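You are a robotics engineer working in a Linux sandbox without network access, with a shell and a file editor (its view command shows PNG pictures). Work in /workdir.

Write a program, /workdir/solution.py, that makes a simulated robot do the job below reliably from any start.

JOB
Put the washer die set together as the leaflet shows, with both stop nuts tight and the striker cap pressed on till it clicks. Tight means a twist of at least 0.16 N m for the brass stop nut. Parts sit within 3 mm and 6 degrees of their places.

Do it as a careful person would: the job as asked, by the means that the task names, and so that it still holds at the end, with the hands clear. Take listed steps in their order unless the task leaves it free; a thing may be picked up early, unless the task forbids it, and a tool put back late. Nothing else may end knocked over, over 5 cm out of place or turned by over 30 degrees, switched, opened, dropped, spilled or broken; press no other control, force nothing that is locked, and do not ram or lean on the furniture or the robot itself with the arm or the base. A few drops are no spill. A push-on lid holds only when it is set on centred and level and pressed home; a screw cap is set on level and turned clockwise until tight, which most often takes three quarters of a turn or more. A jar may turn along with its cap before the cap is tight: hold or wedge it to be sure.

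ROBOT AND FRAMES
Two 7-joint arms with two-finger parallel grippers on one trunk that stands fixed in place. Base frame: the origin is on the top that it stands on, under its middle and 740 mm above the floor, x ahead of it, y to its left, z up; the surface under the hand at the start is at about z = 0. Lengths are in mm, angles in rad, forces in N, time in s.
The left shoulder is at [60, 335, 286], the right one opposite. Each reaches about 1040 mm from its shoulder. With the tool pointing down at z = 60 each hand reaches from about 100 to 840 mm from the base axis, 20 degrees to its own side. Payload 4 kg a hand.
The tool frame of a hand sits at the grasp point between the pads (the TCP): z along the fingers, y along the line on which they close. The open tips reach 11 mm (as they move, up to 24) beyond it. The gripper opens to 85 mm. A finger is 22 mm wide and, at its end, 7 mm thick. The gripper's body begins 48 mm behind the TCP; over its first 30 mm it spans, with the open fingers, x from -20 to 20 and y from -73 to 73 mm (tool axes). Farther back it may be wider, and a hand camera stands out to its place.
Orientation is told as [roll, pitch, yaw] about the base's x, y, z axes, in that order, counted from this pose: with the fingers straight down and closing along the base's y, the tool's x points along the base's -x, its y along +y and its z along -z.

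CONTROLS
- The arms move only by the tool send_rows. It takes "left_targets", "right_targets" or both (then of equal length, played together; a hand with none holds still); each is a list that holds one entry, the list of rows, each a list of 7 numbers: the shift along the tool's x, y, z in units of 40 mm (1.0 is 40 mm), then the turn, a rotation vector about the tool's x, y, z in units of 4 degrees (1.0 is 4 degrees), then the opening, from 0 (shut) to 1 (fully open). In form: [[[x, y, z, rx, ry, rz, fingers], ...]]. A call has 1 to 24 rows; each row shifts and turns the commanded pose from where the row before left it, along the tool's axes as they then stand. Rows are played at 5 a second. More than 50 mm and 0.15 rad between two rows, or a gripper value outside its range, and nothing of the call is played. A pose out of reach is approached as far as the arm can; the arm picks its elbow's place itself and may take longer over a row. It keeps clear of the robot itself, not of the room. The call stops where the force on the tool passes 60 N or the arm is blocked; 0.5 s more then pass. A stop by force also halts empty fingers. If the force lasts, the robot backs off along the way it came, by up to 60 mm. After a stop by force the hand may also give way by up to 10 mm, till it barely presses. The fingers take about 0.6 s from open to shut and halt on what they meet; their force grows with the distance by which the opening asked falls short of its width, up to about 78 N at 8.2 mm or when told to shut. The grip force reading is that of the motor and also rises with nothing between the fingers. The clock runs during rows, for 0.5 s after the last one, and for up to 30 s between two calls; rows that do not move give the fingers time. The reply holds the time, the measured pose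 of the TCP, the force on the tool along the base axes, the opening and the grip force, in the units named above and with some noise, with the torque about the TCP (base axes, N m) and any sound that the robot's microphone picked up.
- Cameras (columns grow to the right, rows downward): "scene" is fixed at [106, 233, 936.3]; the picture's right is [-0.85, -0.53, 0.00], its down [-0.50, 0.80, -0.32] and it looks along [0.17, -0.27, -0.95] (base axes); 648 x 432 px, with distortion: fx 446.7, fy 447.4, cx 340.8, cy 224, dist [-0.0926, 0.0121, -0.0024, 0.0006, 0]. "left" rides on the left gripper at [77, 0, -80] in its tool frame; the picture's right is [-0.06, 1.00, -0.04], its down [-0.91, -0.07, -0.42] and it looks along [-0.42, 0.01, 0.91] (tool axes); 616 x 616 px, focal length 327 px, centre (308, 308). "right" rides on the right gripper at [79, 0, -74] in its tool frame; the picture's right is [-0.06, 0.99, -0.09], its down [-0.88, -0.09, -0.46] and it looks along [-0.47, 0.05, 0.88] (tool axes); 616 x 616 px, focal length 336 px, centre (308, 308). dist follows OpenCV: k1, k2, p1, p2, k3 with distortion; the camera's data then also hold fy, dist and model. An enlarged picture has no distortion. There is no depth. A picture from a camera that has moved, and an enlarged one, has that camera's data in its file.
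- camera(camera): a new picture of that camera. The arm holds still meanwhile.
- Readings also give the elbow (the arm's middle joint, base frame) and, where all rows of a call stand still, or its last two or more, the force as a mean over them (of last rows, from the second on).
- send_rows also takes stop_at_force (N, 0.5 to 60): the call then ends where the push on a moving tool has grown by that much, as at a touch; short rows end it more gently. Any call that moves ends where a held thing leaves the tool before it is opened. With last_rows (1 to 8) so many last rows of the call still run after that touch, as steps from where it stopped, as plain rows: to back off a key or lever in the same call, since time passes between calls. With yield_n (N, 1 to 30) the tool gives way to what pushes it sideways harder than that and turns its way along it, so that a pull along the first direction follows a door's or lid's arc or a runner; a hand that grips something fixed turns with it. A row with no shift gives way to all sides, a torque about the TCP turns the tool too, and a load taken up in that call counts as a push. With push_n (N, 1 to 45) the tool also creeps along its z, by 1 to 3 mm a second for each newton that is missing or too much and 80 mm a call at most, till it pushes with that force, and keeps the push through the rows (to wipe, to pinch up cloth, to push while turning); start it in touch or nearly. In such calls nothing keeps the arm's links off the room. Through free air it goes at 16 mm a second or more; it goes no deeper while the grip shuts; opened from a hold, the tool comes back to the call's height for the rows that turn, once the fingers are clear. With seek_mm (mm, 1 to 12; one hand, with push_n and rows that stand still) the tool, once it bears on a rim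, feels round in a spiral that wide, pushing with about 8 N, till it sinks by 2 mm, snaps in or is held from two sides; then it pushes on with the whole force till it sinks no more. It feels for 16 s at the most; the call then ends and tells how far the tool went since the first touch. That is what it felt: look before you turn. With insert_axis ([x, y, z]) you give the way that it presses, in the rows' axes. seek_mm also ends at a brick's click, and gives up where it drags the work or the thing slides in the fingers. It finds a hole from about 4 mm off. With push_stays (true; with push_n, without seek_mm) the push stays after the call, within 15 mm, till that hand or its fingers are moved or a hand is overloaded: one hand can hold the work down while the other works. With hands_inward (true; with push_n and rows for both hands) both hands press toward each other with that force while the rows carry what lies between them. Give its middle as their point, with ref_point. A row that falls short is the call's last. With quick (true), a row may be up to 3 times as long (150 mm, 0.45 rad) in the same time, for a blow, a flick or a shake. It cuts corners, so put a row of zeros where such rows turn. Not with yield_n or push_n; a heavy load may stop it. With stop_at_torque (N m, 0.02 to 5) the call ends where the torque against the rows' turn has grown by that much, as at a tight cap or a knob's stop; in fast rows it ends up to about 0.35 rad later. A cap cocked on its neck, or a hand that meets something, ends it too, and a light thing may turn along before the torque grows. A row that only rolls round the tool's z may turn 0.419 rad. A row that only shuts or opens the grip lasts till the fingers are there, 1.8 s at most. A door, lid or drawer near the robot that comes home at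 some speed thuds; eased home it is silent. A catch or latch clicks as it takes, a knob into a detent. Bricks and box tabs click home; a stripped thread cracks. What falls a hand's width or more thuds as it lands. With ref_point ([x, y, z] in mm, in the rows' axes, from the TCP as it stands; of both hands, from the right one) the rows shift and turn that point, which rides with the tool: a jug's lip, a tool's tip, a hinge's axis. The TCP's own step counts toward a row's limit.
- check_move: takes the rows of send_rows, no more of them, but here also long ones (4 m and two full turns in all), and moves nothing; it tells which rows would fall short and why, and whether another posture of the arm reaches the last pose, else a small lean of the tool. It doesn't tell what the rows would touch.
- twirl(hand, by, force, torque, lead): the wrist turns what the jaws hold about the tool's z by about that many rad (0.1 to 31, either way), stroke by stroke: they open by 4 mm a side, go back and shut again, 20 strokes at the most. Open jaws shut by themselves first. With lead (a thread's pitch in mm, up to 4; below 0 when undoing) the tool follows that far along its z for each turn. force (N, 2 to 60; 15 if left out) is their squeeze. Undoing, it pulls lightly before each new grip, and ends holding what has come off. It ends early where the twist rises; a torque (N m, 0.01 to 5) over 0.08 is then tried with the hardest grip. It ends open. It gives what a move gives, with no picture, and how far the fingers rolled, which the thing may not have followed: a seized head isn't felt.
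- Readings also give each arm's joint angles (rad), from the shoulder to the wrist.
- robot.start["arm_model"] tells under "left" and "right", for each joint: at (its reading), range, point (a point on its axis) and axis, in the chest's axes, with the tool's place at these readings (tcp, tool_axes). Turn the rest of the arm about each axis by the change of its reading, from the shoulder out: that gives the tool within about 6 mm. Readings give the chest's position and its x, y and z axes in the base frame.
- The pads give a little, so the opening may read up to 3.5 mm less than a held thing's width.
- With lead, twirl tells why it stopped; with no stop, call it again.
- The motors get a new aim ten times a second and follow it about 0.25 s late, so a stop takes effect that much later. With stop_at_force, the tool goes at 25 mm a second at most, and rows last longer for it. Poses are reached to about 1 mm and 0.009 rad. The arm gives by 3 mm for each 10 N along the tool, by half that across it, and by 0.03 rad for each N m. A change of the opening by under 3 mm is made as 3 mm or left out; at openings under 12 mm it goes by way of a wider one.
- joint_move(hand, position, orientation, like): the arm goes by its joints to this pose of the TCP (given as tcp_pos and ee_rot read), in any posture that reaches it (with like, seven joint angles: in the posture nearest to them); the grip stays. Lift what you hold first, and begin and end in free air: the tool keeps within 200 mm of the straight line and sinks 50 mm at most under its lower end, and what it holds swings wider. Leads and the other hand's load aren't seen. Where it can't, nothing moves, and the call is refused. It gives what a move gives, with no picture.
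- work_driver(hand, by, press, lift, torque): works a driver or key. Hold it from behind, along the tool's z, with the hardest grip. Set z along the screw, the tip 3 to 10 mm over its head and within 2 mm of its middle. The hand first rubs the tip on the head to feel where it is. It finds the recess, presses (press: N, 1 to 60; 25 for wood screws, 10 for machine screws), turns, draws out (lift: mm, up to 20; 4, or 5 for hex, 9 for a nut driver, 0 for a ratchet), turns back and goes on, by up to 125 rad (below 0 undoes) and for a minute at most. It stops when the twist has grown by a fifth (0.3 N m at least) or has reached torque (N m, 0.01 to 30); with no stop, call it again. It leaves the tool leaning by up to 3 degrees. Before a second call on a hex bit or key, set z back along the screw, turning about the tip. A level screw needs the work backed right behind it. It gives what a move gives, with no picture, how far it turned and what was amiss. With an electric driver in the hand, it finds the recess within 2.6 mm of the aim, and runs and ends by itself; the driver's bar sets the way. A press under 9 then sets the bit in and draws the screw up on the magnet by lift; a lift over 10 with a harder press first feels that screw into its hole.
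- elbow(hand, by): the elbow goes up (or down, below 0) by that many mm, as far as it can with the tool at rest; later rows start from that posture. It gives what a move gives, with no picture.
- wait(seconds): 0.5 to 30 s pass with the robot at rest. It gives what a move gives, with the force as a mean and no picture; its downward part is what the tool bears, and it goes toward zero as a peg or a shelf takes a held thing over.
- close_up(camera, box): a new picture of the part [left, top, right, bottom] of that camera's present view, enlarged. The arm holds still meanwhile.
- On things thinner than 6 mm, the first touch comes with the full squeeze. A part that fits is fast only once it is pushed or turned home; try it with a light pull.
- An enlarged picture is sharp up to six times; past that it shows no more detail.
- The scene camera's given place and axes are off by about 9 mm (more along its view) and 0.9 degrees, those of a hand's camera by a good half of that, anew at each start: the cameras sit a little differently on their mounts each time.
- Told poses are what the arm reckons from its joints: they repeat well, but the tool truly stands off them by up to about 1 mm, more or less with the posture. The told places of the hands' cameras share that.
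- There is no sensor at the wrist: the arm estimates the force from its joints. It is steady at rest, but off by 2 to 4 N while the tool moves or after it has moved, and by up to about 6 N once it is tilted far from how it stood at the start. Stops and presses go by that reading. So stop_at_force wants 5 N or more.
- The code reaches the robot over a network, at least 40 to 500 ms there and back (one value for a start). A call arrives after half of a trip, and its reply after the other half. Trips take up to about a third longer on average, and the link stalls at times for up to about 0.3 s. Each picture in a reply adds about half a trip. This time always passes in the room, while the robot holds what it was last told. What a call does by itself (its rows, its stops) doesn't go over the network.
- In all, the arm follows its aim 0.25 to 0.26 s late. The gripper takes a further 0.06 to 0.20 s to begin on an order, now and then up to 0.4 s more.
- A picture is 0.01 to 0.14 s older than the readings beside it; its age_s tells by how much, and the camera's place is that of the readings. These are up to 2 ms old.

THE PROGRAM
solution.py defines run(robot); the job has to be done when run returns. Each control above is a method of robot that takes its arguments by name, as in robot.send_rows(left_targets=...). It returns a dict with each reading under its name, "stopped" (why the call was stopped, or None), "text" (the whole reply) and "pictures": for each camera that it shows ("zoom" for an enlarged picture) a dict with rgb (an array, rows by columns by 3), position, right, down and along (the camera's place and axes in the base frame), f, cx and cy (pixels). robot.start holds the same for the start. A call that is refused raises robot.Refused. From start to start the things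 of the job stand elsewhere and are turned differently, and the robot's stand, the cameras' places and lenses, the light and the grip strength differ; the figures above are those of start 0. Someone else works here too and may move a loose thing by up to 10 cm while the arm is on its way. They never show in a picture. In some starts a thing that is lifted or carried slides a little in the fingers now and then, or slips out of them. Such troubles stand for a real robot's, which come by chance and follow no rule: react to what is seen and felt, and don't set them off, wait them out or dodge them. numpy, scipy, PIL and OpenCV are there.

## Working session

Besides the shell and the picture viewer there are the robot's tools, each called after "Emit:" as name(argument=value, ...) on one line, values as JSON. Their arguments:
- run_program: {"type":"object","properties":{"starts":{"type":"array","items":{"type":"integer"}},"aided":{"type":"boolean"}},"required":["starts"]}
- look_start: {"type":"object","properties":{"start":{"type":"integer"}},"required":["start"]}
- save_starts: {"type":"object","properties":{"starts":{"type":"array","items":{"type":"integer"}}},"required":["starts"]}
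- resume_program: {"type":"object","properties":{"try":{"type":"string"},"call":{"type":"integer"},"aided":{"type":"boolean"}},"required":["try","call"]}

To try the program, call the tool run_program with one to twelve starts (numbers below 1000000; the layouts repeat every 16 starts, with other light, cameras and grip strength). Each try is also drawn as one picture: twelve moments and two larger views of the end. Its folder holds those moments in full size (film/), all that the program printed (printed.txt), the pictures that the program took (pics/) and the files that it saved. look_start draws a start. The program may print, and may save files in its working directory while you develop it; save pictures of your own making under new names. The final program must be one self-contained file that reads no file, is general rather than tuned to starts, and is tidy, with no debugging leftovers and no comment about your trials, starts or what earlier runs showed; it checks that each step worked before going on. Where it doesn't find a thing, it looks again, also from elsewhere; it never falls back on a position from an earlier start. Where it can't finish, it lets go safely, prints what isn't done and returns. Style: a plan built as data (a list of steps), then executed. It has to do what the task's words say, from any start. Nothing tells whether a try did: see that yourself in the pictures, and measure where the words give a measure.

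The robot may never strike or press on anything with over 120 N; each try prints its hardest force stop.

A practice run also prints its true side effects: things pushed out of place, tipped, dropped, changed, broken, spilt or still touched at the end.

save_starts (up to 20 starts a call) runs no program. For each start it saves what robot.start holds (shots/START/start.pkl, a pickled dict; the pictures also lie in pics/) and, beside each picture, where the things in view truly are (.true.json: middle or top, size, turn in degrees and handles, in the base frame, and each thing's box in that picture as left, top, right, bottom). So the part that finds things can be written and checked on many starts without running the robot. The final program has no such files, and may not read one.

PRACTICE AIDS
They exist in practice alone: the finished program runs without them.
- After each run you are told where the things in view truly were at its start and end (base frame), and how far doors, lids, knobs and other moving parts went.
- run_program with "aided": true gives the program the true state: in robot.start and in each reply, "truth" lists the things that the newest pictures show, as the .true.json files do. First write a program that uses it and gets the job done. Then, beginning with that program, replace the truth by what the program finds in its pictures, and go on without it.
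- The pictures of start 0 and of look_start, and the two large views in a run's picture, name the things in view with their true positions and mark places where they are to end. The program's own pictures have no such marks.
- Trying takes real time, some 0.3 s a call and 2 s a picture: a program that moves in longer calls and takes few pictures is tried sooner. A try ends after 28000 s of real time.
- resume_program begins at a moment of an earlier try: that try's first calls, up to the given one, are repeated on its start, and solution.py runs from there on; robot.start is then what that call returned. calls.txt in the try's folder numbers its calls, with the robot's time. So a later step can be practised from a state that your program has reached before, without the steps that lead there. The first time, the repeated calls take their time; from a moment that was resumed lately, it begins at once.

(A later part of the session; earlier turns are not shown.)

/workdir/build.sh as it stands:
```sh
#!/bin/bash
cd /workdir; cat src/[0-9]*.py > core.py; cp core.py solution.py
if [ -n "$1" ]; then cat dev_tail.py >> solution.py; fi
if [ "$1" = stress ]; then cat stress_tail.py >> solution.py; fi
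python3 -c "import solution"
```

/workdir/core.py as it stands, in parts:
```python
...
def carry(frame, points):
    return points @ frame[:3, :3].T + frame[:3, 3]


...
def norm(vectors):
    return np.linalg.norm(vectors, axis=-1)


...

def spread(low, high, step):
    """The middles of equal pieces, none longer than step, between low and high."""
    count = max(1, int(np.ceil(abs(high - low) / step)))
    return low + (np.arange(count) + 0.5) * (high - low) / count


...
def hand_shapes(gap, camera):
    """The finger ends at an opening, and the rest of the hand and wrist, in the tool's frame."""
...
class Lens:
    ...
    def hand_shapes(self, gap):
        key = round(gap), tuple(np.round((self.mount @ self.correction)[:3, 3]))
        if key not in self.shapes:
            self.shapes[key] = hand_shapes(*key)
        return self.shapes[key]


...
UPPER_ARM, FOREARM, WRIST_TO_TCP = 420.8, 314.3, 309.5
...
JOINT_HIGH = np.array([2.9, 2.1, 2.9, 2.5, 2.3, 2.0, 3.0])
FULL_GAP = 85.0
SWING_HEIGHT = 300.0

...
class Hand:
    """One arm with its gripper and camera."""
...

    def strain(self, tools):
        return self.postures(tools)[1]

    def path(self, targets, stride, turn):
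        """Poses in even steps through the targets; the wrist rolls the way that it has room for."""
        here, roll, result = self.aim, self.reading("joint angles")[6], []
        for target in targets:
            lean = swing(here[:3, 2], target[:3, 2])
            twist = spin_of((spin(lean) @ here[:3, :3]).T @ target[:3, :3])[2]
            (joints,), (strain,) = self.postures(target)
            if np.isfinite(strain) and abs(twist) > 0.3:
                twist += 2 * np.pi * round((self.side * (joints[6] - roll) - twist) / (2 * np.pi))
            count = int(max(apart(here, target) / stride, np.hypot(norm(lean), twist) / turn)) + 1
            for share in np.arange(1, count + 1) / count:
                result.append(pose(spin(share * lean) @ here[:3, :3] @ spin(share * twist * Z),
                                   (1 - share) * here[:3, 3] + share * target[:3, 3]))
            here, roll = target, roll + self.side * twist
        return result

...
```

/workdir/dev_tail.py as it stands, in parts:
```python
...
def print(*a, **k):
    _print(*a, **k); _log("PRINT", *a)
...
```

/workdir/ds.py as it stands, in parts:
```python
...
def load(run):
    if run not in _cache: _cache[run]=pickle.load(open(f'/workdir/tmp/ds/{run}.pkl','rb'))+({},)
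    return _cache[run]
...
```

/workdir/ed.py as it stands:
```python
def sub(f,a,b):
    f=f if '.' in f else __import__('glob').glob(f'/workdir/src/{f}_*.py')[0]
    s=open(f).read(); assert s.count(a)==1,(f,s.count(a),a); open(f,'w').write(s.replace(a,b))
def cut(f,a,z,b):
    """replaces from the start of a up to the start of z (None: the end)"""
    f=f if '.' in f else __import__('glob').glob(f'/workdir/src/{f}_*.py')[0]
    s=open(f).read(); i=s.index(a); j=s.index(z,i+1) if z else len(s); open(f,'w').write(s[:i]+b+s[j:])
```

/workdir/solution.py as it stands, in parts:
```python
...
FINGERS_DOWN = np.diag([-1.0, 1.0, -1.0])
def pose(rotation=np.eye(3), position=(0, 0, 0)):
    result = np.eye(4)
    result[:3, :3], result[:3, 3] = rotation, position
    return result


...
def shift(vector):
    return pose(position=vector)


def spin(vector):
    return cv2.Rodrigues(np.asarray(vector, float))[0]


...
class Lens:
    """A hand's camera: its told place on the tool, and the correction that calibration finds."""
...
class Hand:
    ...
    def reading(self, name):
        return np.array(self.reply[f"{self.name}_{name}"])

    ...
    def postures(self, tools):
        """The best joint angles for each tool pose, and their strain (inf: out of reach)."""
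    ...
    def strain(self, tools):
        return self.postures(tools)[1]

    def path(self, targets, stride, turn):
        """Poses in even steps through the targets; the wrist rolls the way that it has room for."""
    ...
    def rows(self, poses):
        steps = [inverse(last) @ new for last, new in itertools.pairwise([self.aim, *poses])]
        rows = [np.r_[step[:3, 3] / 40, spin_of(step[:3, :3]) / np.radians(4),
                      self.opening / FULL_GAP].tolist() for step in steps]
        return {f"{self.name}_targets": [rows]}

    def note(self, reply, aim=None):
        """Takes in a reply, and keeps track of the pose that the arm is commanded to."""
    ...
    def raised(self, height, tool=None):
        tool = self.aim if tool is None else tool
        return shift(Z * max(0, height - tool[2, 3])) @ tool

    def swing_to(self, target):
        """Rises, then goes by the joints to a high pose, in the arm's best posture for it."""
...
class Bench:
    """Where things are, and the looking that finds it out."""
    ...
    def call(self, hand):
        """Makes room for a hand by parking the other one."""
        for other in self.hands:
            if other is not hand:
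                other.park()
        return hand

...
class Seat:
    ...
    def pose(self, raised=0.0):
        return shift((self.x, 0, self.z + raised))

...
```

View /workdir/runs/021_start109/film.png

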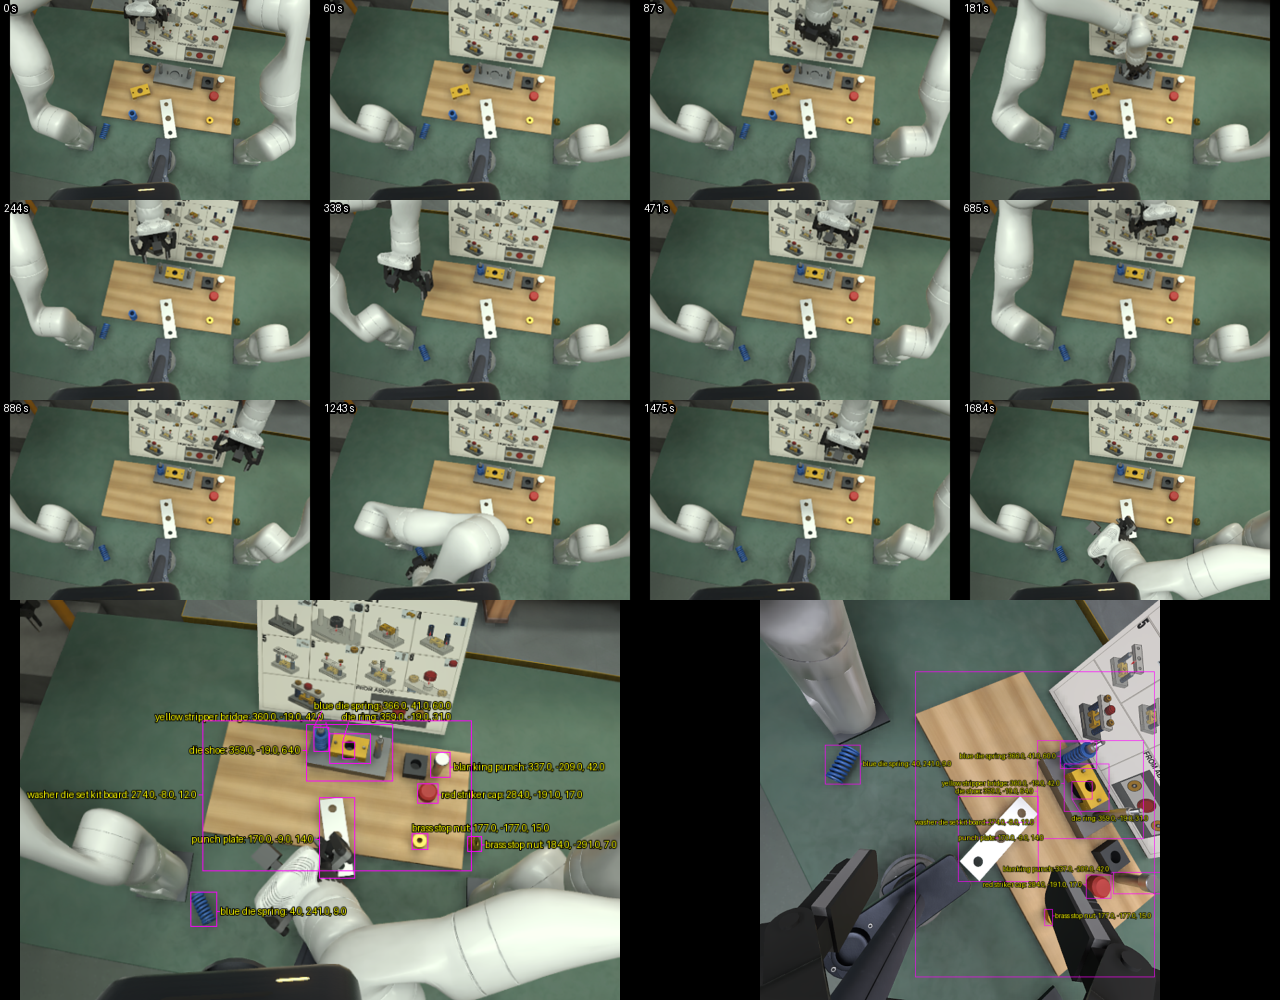

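```bash
cd /workdir; cat runs/0{14,18,20}_*/log.txt | grep "check_move\|REFUSED" | sed 's/^\[[^]]*\] *//; s/[0-9.]\+/N/g' | cut -c1-200 | sort | uniq -c | sort -rn | head -8
./build.sh; cat >> solution.py <<'E'
import pickle
def run(robot):
    bench=Bench(robot); rng=np.random.default_rng(1); out=[]
    left,right=bench.hands
    for hand in left,right:
        bench.call(hand).swing_to(pose(spin(.3*hand.side*Z)@spin(.3*Y)@FINGERS_DOWN,(300,300*hand.side,300)))
        for i in range(450 if hand is left else 150):
            lean,az,yaw=rng.uniform(0,1.1),rng.uniform(-np.pi,np.pi),rng.uniform(-np.pi,np.pi)
            while True:
                T=pose(spin(lean*np.array([np.cos(az),np.sin(az),0]))@spin(yaw*Z)@FINGERS_DOWN,(rng.uniform(-30,330),hand.side*rng.uniform(-300,480),rng.choice([40,40,150,300,300])))
                if np.isfinite(hand.strain(T)[0]): break
                lean,az,yaw=rng.uniform(0,1.1),rng.uniform(-np.pi,np.pi),rng.uniform(-np.pi,np.pi)
            try: r=robot.check_move(**hand.rows(hand.path([T],1000,.8))); r={k:v for k,v in r.items() if k!='pictures'}
            except robot.Refused as e: r=dict(text='REF '+str(e))
            out.append((hand.name,T,r))
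    pickle.dump((robot.start,out),open('cm.pkl','wb'))
    bench.call(left)
    for p,tilt,yaw in ((177.2,219.9,20.7),135,-170.9),((150.9,183.8,20.7),135,99),((115,210,20.7),135,9),((141,246,20.7),135,-81),((171,216.6,24),150,-173.5):
        left.swing_to(pose(spin(.3*Z)@spin(.3*Y)@FINGERS_DOWN,(300,305,300)))
        T=pose(spin(np.radians(yaw+180)*Z)@spin(np.radians(180-tilt)*Y)@FINGERS_DOWN,p); T=left.raised(300,T@shift(-45*Z))
        (j,),(s,)=left.postures(T); print(p,s,j.round(2),robot.check_move(**left.rows(left.path([T],1000,.8)))['text'][-330:])
        try: left.note(robot.joint_move(hand='left',position=T[:3,3].tolist(),orientation=Rotation.from_matrix(T[:3,:3]@FINGERS_DOWN).as_euler('xyz').tolist(),like=j.tolist())); print('  ok',left.reading('joint angles'))
        except robot.Refused as e: print('  ',e)
E
python3 -c "import solution"
```

```text
     14 REFUSED joint_move it found no way there; nothing moved
      1 check_move right hand would fall short: row N, N (row N: joint N, N at its end (N is at the shoulder); short by N mm and N rad; another posture of the arm reaches the last pose)
      1 check_move left hand would fall short: row N, N (row N: joint N, N at its end (N is at the shoulder); short by N mm and N rad; another posture of the arm reaches the last pose)
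```

Emit:
resume_program(try="021_start102", call=3)

```text
start 102: the program crashed; ended at 8 s after 0 calls; force stops 0; side effects: none; picture: runs/022_start102/film.png
truly, at the start (base frame, mm): die shoe middle [361.0, 64.0, 65.0], turned -90.0 degrees; die ring middle [477.0, -98.0, 18.0], turned -46.0 degrees; yellow stripper bridge middle [368.0, 268.0, 19.0], turned -92.0 degrees; blue die spring middle [292.0, 172.0, 37.0], turned -98.0 degrees; blue die spring middle [146.0, 215.0, 9.0], turned -81.0 degrees; punch plate middle [222.0, 302.0, 13.0], turned -171.0 degrees; blanking punch middle [368.0, -105.0, 43.0], turned -144.0 degrees; red striker cap middle [418.0, 188.0, 18.0], turned -156.0 degrees; brass stop nut middle [260.0, -133.0, 16.0], turned 169.0 degrees; brass stop nut middle [219.0, -222.0, 6.0], turned -3.0 degrees; washer die set leaflet middle [599.0, 65.0, 128.0], turned -84.0 degrees; washer die set kit board middle [335.0, 38.0, 13.0], turned -84.0 degrees
truly, at the end (base frame, mm): die shoe middle [361.0, 64.0, 65.0], turned -90.0 degrees; die ring middle [477.0, -98.0, 18.0], turned -46.0 degrees; yellow stripper bridge middle [368.0, 268.0, 19.0], turned -92.0 degrees; blue die spring middle [292.0, 172.0, 37.0], turned -98.0 degrees; blue die spring middle [146.0, 215.0, 9.0], turned -81.0 degrees; punch plate middle [222.0, 302.0, 13.0], turned -171.0 degrees; blanking punch middle [368.0, -105.0, 43.0], turned -144.0 degrees; red striker cap middle [418.0, 188.0, 18.0], turned -156.0 degrees; brass stop nut middle [260.0, -133.0, 16.0], turned 169.0 degrees; brass stop nut middle [219.0, -222.0, 6.0], turned -3.0 degrees; washer die set leaflet middle [599.0, 65.0, 128.0], turned -84.0 degrees
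Traceback (most recent call last):
  File "solution.py", line 1778, in run
    bench=Bench(robot); rng=np.random.default_rng(1); out=[]
  File "solution.py", line 1194, in __init__
    self.hands = [Hand(robot, name) for name in ("left", "right")]
                  ~~~~^^^^^^^^^^^^^
  File "solution.py", line 888, in __init__
    self.lens = Lens(robot.start["pictures"][name], self.tool)
                     ~~~~~~~~~~~~~~~~~~~~~~~^^^^^^
KeyError: 'left'
```

```bash
cd /workdir && cat > forresume.sh <<'E'
sed -i 's/self.lens = Lens(robot.start\["pictures"\]\[name\], self.tool)/self.lens = Lens(robot.camera(camera=name)["pictures"][name], self.tool)/' /workdir/solution.py
E
bash forresume.sh; grep -n "self.lens = Lens" solution.py; tail -3 solution.py | cut -c1-80
```

```text
888:        self.lens = Lens(robot.camera(camera=name)["pictures"][name], self.tool)
        (j,),(s,)=left.postures(T); print(p,s,j.round(2),robot.check_move(**left
        try: left.note(robot.joint_move(hand='left',position=T[:3,3].tolist(),or
        except robot.Refused as e: print('  ',e)
```

Emit:
resume_program(try="021_start102", call=3)

```text
start 102: the program ran to its end; ended at 79 s after 621 calls; force stops 0; side effects: none; picture: runs/023_start102/film.png
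truly, at the start (base frame, mm): die shoe middle [361.0, 64.0, 65.0], turned -90.0 degrees; die ring middle [477.0, -98.0, 18.0], turned -46.0 degrees; yellow stripper bridge middle [368.0, 268.0, 19.0], turned -92.0 degrees; blue die spring middle [292.0, 172.0, 37.0], turned -98.0 degrees; blue die spring middle [146.0, 215.0, 9.0], turned -81.0 degrees; punch plate middle [222.0, 302.0, 13.0], turned -171.0 degrees; blanking punch middle [368.0, -105.0, 43.0], turned -144.0 degrees; red striker cap middle [418.0, 188.0, 18.0], turned -156.0 degrees; brass stop nut middle [260.0, -133.0, 16.0], turned 169.0 degrees; brass stop nut middle [219.0, -222.0, 6.0], turned -3.0 degrees; washer die set leaflet middle [599.0, 65.0, 128.0], turned -84.0 degrees; washer die set kit board middle [335.0, 38.0, 13.0], turned -84.0 degrees
truly, at the end (base frame, mm): die shoe middle [361.0, 64.0, 65.0], turned -90.0 degrees; die ring middle [477.0, -98.0, 18.0], turned -46.0 degrees; yellow stripper bridge middle [368.0, 268.0, 19.0], turned -92.0 degrees; blue die spring middle [292.0, 172.0, 37.0], turned -98.0 degrees; blue die spring middle [146.0, 215.0, 9.0], turned -81.0 degrees; punch plate middle [222.0, 302.0, 13.0], turned -171.0 degrees; blanking punch middle [368.0, -105.0, 43.0], turned -144.0 degrees; red striker cap middle [418.0, 188.0, 18.0], turned -156.0 degrees; brass stop nut middle [260.0, -133.0, 16.0], turned 169.0 degrees; brass stop nut middle [219.0, -222.0, 6.0], turned -3.0 degrees; washer die set kit board middle [335.0, 38.0, 13.0], turned -84.0 degrees
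(177.2, 219.9, 20.7) 0.11488266650025243 [-0.68  0.53 -1.26  1.89 -0.06  1.65  2.31] every row is in reach
  ok [-0.653  0.569 -1.25   1.866 -0.031  1.648  2.285]
(150.9, 183.8, 20.7) 0.9019543221598891 [ 0.51  0.57 -1.13  1.76  0.27  1.91  2.75] every row is in reach
  ok [ 0.518  0.621 -1.152  1.735  0.295  1.915  2.717]
(115, 210, 20.7) 1.026387187948672 [-2.38  0.29  1.73  2.22  0.3   1.51 -2.35] left hand would fall short: row 4 (row 4: the arm would meet the robot's body; short by 29.0 mm and 0.384 rad; another posture of the arm reaches the last pose)
   it found no way there; nothing moved
(141, 246, 20.7) 1.3049988445935055 [ 2.45  0.25 -2.66  2.39 -0.3   1.65  2.61] left hand would fall short: row 2 (row 2: the arm would meet the robot's body; short by 42.0 mm and 0.367 rad; no clear posture reaches the last pose from here; it does with the tool turned by [0.332, 0.314, -0.262] rad about the base axes)
   it found no way there; nothing moved
(171, 216.6, 24) 0.13627296215529835 [-0.94  0.43 -1.68  1.98  0.01  1.54  2.2 ] every row is in reach
  ok [-0.867  0.473 -1.623  1.953  0.056  1.541  2.178]
```

```bash
cd /workdir; ./build.sh; cat > tmp/cm.py <<'E'
import sys,re,pickle; sys.path.insert(0,'/workdir')
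from core import *
import types
np.set_printoptions(precision=0,suppress=True,linewidth=200)
st,D=pickle.load(open('runs/023_start102/cm.pkl','rb'))
print(D[0][2].keys())
for k,v in Counter(re.sub(r'-?[\d.]+','N',re.sub(r'^.*?\(row \d+: ','',r['text']))[:170].replace('N, ','') for h,T,r in D).most_common(14): print(v,k)
E
python3 - < tmp/cm.py
```

```text
dict_keys(['stopped', 'text', 'every row is in reach'])
456 every row is in reach
58 the arm would meet the robot's body; short by N mm and N rad; no clear posture reaches the last pose from here)
39 the arm would meet the robot's body; short by N mm and N rad; no clear posture reaches the last pose from here; it does with the tool turned by [N] rad about the ba
25 the arm would meet the robot's body; short by N mm and N rad; another posture of the arm reaches the last pose)
9 the arm would meet the other arm; short by N mm and N rad; no clear posture reaches the last pose from here; it does with the tool turned by [N] rad about the base 
5 the arm would meet the other arm; short by N mm and N rad; no clear posture reaches the last pose from here)
4 joint N at its end (N is at the shoulder); short by N mm and N rad; no clear posture reaches the last pose from here; it does with the tool turned by [N] rad about 
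3 joint N at its end (N is at the shoulder); short by N mm and N rad; another posture of the arm reaches the last pose)
1 joint N at its end (N is at the shoulder); short by N mm and N rad; no clear posture reaches the last pose from here)
```

```bash
cd /workdir && cat > cm.py <<'E'
import sys,re,pickle,types; sys.path.insert(0,'/workdir')
from core import *
np.set_printoptions(precision=0,suppress=True,linewidth=200)
_,D=pickle.load(open('runs/023_start102/cm.pkl','rb'))
st=pickle.load(open('shots/6/start.pkl','rb')); H={n:Hand(types.SimpleNamespace(start=st),n) for n in ('left','right')}
def lab(t): return 0 if 'every' in t else 1 if 'another posture' in t else 2 if "robot's body" in t else 3 if 'other arm' in t else 4
lbl=np.array([lab(r['text']) for h,T,r in D])
def links(h,T):
    (j,),_=h.postures(T); j=j.copy(); j[::2]*=h.side*np.array([-1,1,1,1])
    e=h.shoulder+UPPER_ARM*Rotation.from_euler('ZYZ',j[:3]).apply(Z); w=T[:3,3]-WRIST_TO_TCP*T[:3,2]
    m=np.array([1,h.side,1]); ends,rest=h.lens.hand_shapes(85)
    return h.shoulder*m,e*m,w*m,carry(T,np.vstack([ends.points,rest.probes]))*m
if __name__=='__main__':
    F=[]
    for n,T,r in D:
        s,e,w,P=links(H[n],T); up=np.linspace(s,e,30); fo=np.linspace(e,w,20); base=np.linspace(s*(1,1,0),s,20); ob=base*(1,-1,1)
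        col=lambda z:np.linspace((0,0,0),(0,0,z),30)
        F.append([cdist(P,up).min(),cdist(P,base).min(),cdist(P,ob).min(),cdist(P,col(120)).min(),cdist(P,col(700)).min(),cdist(fo,col(700)).min(),P[:,0].min(),e[0]])
    F=np.array(F); N='upper base otherbase foot pole forearm-pole minx elbowx'.split()
    for i,n in enumerate(N): print(n,'ok pct',np.percentile(F[lbl==0,i],[0,1,3,10]))
    own=np.minimum(F[:,0],F[:,1])
    for lo,hi in (0,40),(40,60),(60,70),(70,80),(80,90),(90,100),(100,120),(120,140): print(lo,hi,np.bincount(lbl[(own>=lo)&(own<hi)],minlength=5),np.bincount(lbl[(F[:,2]>=lo)&(F[:,2]<hi)&(own>100)],minlength=5),np.bincount(lbl[(F[:,4]>=lo)&(F[:,4]<hi)&(own>100)&(F[:,2]>100)],minlength=5))
    for k in np.flatnonzero((lbl>0)&(own>100)&(F[:,2]>100)): n,T,r=D[k]; s,e,w,P=links(H[n],T); print(lbl[k],F[k],'tcp',T[:3,3]*(1,H[n].side,1),'w',w,'e',e)
E
python3 cm.py | cut -c1-150 | head -60
```

```text
upper ok pct [ 17.  56.  79. 116.]
base ok pct [ 49.  68.  81. 120.]
otherbase ok pct [ 39.  59.  73. 108.]
foot ok pct [ 10.  40.  58. 100.]
pole ok pct [ 1.  4.  7. 30.]
forearm-pole ok pct [12. 20. 43. 88.]
minx ok pct [-261. -165. -117.  -55.]
elbowx ok pct [-181. -146.  -79.   63.]
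0 40 [ 2  0 33  0  0] [ 1  0 17 12  0] [55  6 38  0  5]
40 60 [4 4 6 0 0] [4 0 2 2 0] [22  1  0  0  0]
60 70 [6 2 0 0 0] [8 1 0 0 0] [12  1  1  0  0]
70 80 [8 3 0 0 0] [7 2 0 0 0] [7 1 0 0 0]
80 90 [6 2 0 0 0] [6 1 0 0 0] [6 0 0 0 0]
90 100 [14  1  0  0  0] [14  1  0  0  0] [9 0 0 0 0]
100 120 [24  2  0  0  0] [20  1  0  0  0] [18  0  0  0  0]
120 140 [31  0  1  0  1] [15  1  2  0  0] [21  1  0  0  0]
2 [ 201.  263.  267.  155.    5.   36. -139.  122.] tcp [ 79.  54. 300.] w [-72. -29. 557.] e [122. 187. 677.]
1 [ 157.  118.  324.  107.   73.   33. -205.   20.] tcp [-21. 225. 150.] w [-141.   -3.  321.] e [ 20.  39. 587.]
2 [ 245.  284.  221.   18.    5.   20. -142.   99.] tcp [ 34.   9. 150.] w [-79. -41. 434.] e [ 99. 111. 643.]
2 [239. 260. 199.   3.   3. 192. -52. 246.] tcp [-18.  35.  40.] w [165. -97. 252.] e [246.  38. 524.]
1 [ 253.  448.  111.  136.  136.   31. -267.  -26.] tcp [ -23. -236.   40.] w [-199. -119.  266.] e [-26. -17. 508.]
2 [ 267.  321.  147.    8.    6.    9. -157.   24.] tcp [ 43. -24. 150.] w [ -91. -170.  388.] e [ 24.  41. 590.]
1 [ 257.  349.  190.  147.    8.   70. -220.   22.] tcp [ 48. -49. 300.] w [-151.  -85.  535.] e [ 22. 145. 662.]
4 [ 165.  231.  263.    2.    5.   70. -205.  -23.] tcp [ 83. -18. 150.] w [-136.  126.  315.] e [-23.  66. 603.]
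2 [232. 334. 178.  65.   4.  27. -82. 142.] tcp [  0. -56. 150.] w [ -7. -52. 459.] e [142. 144. 654.]
2 [ 266.  322.  165.    1.    4.   39. -229.   -1.] tcp [ 49. -26.  40.] w [-159. -152.  232.] e [ -1. -39. 479.]
1 [ 266.  372.  122.   49.   49.   53. -182.   35.] tcp [103. -68.  40.] w [-112. -167.  239.] e [ 35. -39. 486.]
2 [ 176.  257.  310.  138.   17.  128. -267.  -50.] tcp [ 10.  47. 300.] w [-197.  -71.  497.] e [-50. 158. 654.]
2 [ 201.  215.  352.  175.   11.   79. -110.  224.] tcp [-28.  99. 300.] w [ 11.  78. 606.] e [224. 300. 672.]
2 [172. 261. 215.  43.   7.  67. -29. 223.] tcp [ 56. -41. 150.] w [ 32.  58. 442.] e [223. 196. 650.]
1 [ 180.  147.  331.   68.   66.   40. -230.   14.] tcp [-26. 199.  40.] w [-165.  -11.  220.] e [ 14. -42. 477.]
4 [ 212.  256.  244.    3.    7.   31. -169.    1.] tcp [166.  -9.  40.] w [-101.   25.  193.] e [  1. -37. 483.]
1 [ 255.  350.  143.   32.   33.   67. -245.  -62.] tcp [ 79. -94.  40.] w [-176. -142.  209.] e [-62. -24. 477.]
2 [ 226.  223.  265.   63.    5.   12. -151.   84.] tcp [ -7.  93. 150.] w [-91. -59. 406.] e [ 84.  83. 625.]
2 [262. 300. 218. 151.   6. 146. -66. 232.] tcp [-11.  -2. 300.] w [128. -74. 567.] e [232. 211. 651.]
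2 [145. 182. 279. 147.  10. 209. -75. 240.] tcp [  7. -25. 300.] w [-19. 208. 502.] e [240. 282. 663.]
1 [ 116.  116.  770.  477.  428.  254. -146.  -83.] tcp [ -9. 458. 300.] w [-87. 543. 587.] e [-83. 241. 672.]
2 [201. 244. 311. 173.   7.  41. -97. 208.] tcp [  2.   6. 300.] w [-11.  39. 607.] e [208. 255. 673.]
2 [164. 264. 224.   3.   4.  36. -83. 165.] tcp [-18. -55.  40.] w [-25.  33. 337.] e [165.  55. 586.]
2 [ 225.  334.  173.  194.    5.   26. -152.  109.] tcp [105. -86. 300.] w [-83. -56. 544.] e [109. 160. 668.]
2 [ 144.  216.  294.  171.    4.   24. -149.   48.] tcp [ 26.  99. 300.] w [ -86. -106.  503.] e [ 48. 133. 657.]
2 [ 267.  273.  238.   12.   15.   36. -228.   -2.] tcp [28. 11. 40.] w [-159. -140.  234.] e [ -2. -35. 485.]
2 [ 212.  301.  183.   50.    8.   49. -174.   57.] tcp [106. -85. 150.] w [-105.   19.  352.] e [ 57.  69. 616.]
2 [188. 301. 190.   4.   7.  19. -83. 200.] tcp [ 24. -70.  40.] w [ 14. -11. 344.] e [200.  68. 584.]
1 [ 190.  197.  341.   41.   30.   60. -229.  -39.] tcp [15. 99. 40.] w [-161.   93.  295.] e [-39.  46. 580.]
2 [ 233.  346.  176.  161.   19.   63. -171.  144.] tcp [  89. -136.  300.] w [-102.   25.  483.] e [144. 130. 646.]
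2 [ 220.  279.  227.    3.    3.   22. -194.   27.] tcp [ 32. -30.  40.] w [-127.  -10.  305.] e [ 27.  28. 577.]
2 [132. 213. 224.   2.   5.  91. -29.  73.] tcp [ 18. -62.  40.] w [134.  70. 295.] e [ 73.  53. 603.]
2 [ 258.  399.  137.  183.   64.   80. -230.   67.] tcp [  -6. -166.  300.] w [-163.  -17.  522.] e [ 67. 144. 663.]
2 [142. 164. 334.  11.  11.  80. -87. 110.] tcp [41. 87. 40.] w [-22.  78. 343.] e [110.  90. 628.]
2 [225. 267. 212.   8.   8. 144. -63. 214.] tcp [ 4. -4. 40.] w [120. -80. 317.] e [214.  69. 578.]
2 [180. 276. 163.  20.   3.  34. -99.  35.] tcp [ -13. -138.   40.] w [-46.  11. 309.] e [ 35.  61. 609.]
2 [ 190.  269.  307.  172.    7.    8. -128.  116.] tcp [-26.  42. 300.] w [-59. -81. 583.] e [116. 166. 669.]
2 [ 213.  248.  267.   12.    6.   13. -135.   78.] tcp [ 2. 17. 40.] w [-76. -22. 337.] e [ 78.  51. 601.]
2 [ 237.  336.  132.  187.   10.   35. -143.  158.] tcp [ 112. -177.  300.] w [-74.  -3. 476.] e [158. 128. 641.]
2 [207. 182. 171.   4.   4. 126. -78. 288.] tcp [-13. 129.  40.] w [ 86. -92. 233.] e [288.  16. 448.]
2 [ 233.  293.  263.  171.    8.   68. -206.  126.] tcp [-10. -29. 300.] w [-141.   -0.  579.] e [126. 145. 658.]
4 [ 129.  145.  319.   52.    5.  149. -243. -115.] tcp [ 41.  35. 150.] w [-174.  202.  298.] e [-115.   94.  587.]
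1 [ 183.  255.  150.   39.   28.   51. -184.  -40.] tcp [   0. -176.   40.] w [-120.   67.  190.] e [-40. -31. 478.]
2 [ 163.  203.  320.  161.    1.   71. -161.  121.] tcp [ 33.  75. 300.] w [-96.   8. 573.] e [121. 206. 683.]
```

```bash
cd /workdir && cat > tmp/e5.py <<'E'
import sys; sys.path.insert(0,'/workdir')
from ed import *
sub('1','''def spread(''','''def off_line(points, start, end):
    """How far points lie from the line between two others."""
    way, offsets = np.subtract(end, start), points - start
    share = np.clip((offsets * way).sum(-1) / (way * way).sum(-1), 0, 1)
    return norm(offsets - share[..., None] * way)


def spread(''')
sub('4','''FULL_GAP = 85.0
''','''HAND_CORNERS = [(0, -45, 0), (0, 45, 0), (0, -60, -70), (0, 60, -70), (85, 0, -85),
                (65, -50, -150), (65, 50, -150), (-35, 0, -110)]
POLE = (0, 0, 0), (-50, 0, 700)
FULL_GAP = 85.0
''')
cut('4','    def strain(','    def path(','''    def strain(self, tools):
        """The strain of tool poses, with that of coming near the robot itself."""
        tools = np.reshape(tools, (-1, 4, 4))
        joints, strain = self.postures(tools)
        upper = Rotation.from_euler("ZY", joints[:, :2] * (-self.side, 1))
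        elbow, foot = self.shoulder + upper.apply(UPPER_ARM * Z), self.shoulder * (1, 1, 0)
        *corners, neck, wrist = (tools[:, :3] @ (*point, 1)
                                 for point in (*HAND_CORNERS, -200 * Z, -WRIST_TO_TCP * Z))
        corners, arm = np.array(corners), np.array([neck, *np.linspace(wrist, elbow, 4)])
        rooms = [*off_line(corners, foot, self.shoulder), *off_line(corners, self.shoulder, elbow)]
        for line in POLE, (foot * (1, -1, 1), foot * (1, -1, 1) + 450 * Z):
            rooms += [*off_line(corners, *line), *off_line(arm, *line) - 30]
        room = np.min(rooms, 0)
        return np.where(room > 70, strain + (np.maximum(0, 130 - room) / 30) ** 2, np.inf)

''')
E
python3 - < tmp/e5.py; ./build.sh; cat > tmp/t.py <<'E'
import sys; sys.path.insert(0,'/workdir')
from cm import *
S=np.array([H[n].strain(T)[0]-H[n].postures(T)[1][0] for n,T,r in D])
for lo,hi in (0,1e-9),(1e-9,.5),(.5,1),(1,2),(2,3),(3,5),(5,np.inf): print(lo,hi,np.bincount(lbl[(S>=lo)&(S<=hi)],minlength=5))
for k in np.flatnonzero((lbl>0)&(S<5)): n,T,r=D[k]; s,e,w,P=links(H[n],T); print(lbl[k],'%.1f'%S[k],'tcp',T[:3,3]*(1,H[n].side,1),'w',w,'e',e,r['text'][40:90])
left=H['left']
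for p,tilt,yaw in ((177.2,219.9,20.7),135,-170.9),((150.9,183.8,20.7),135,99),((115,210,20.7),135,9),((141,246,20.7),135,-81),((171,216.6,24),150,-173.5),((138.8,239.3,22),150,178.5):
    T=pose(spin(np.radians(yaw+180)*Z)@spin(np.radians(180-tilt)*Y)@FINGERS_DOWN,p); print(p,[round(left.strain(t)[0],1) for t in (T,shift(130*Z)@T,left.raised(300,T@shift(-45*Z)))])
E
python3 - < tmp/t.py
```

```text
0 1e-09 [245   1   0   0   0]
1e-09 0.5 [56  1  0  0  0]
0.5 1 [25  2  0  0  0]
1 2 [21  1  0  0  0]
2 3 [25  3  0  0  0]
3 5 [10  0  2  0  0]
5 inf [74 20 94 14  5]
2 3.9 tcp [  74. -267.   40.] w [  45. -134.  318.] e [206.  25. 536.] : the arm would meet the robot's body; short by 6.
1 0.0 tcp [ -9. 458. 300.] w [-87. 543. 587.] e [-83. 241. 672.]  6 (row 3: the arm would meet the robot's body; sh
1 0.3 tcp [ 31. 461. 300.] w [-72. 504. 589.] e [-56. 200. 669.] (row 7: the arm would meet the robot's body; short
1 2.2 tcp [  4. 245. 150.] w [-114.  157.  422.] e [101. 120. 648.] w 2: the arm would meet the robot's body; short by
1 1.1 tcp [ 11. 464.  40.] w [250. 594. 187.] e [170. 689. 476.] w 3: the arm would meet the robot's body; short by
1 2.1 tcp [ 34. 450. 300.] w [-98. 562. 556.] e [-103.  269.  669.]  (row 3: the arm would meet the robot's body; shor
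1 0.9 tcp [ -7. 412.  40.] w [-101.  574.  287.] e [-146.  528.  595.] ow 2: the arm would meet the robot's body; short b
1 0.8 tcp [ 18. 447. 300.] w [-48. 691. 479.] e [126. 505. 663.] , 9, 10 (row 6: the arm would meet the robot's bod
2 3.3 tcp [-10. 275. 300.] w [133. 209. 567.] e [157. 510. 653.] ow 3: the arm would meet the robot's body; short b
1 2.8 tcp [-17. 409. 300.] w [-68. 395. 605.] e [ 83. 123. 652.]  (row 2: the arm would meet the robot's body; shor
(177.2, 219.9, 20.7) [np.float64(0.1), np.float64(0.1), np.float64(0.1)]
(150.9, 183.8, 20.7) [np.float64(0.1), np.float64(0.1), np.float64(0.9)]
(115, 210, 20.7) [np.float64(inf), np.float64(inf), np.float64(3.4)]
(141, 246, 20.7) [np.float64(inf), np.float64(inf), np.float64(inf)]
(171, 216.6, 24) [np.float64(0.7), np.float64(0.4), np.float64(0.1)]
(138.8, 239.3, 22) [np.float64(inf), np.float64(2.3), np.float64(0.5)]<stdin>:3: RuntimeWarning: invalid value encountered in scalar subtract
```

```bash
cd /workdir && wc -l src/*.py && cat build.sh ed.py
```

```text
  364 src/1_geometry.py
  220 src/2_vision.py
  284 src/3_search.py
  239 src/4_arm.py
   85 src/5_grasps.py
  234 src/6_bench.py
  371 src/7_job.py
 1797 total
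#!/bin/bash
cd /workdir; cat src/[0-9]*.py > core.py; cp core.py solution.py
if [ -n "$1" ]; then cat dev_tail.py >> solution.py; fi
if [ "$1" = stress ]; then cat stress_tail.py >> solution.py; fi
python3 -c "import solution"
def sub(f,a,b):
    f=f if '.' in f else __import__('glob').glob(f'/workdir/src/{f}_*.py')[0]
    s=open(f).read(); assert s.count(a)==1,(f,s.count(a),a); open(f,'w').write(s.replace(a,b))
def cut(f,a,z,b):
    """replaces from the start of a up to the start of z (None: the end)"""
    f=f if '.' in f else __import__('glob').glob(f'/workdir/src/{f}_*.py')[0]
    s=open(f).read(); i=s.index(a); j=s.index(z,i+1) if z else len(s); open(f,'w').write(s[:i]+b+s[j:])
```

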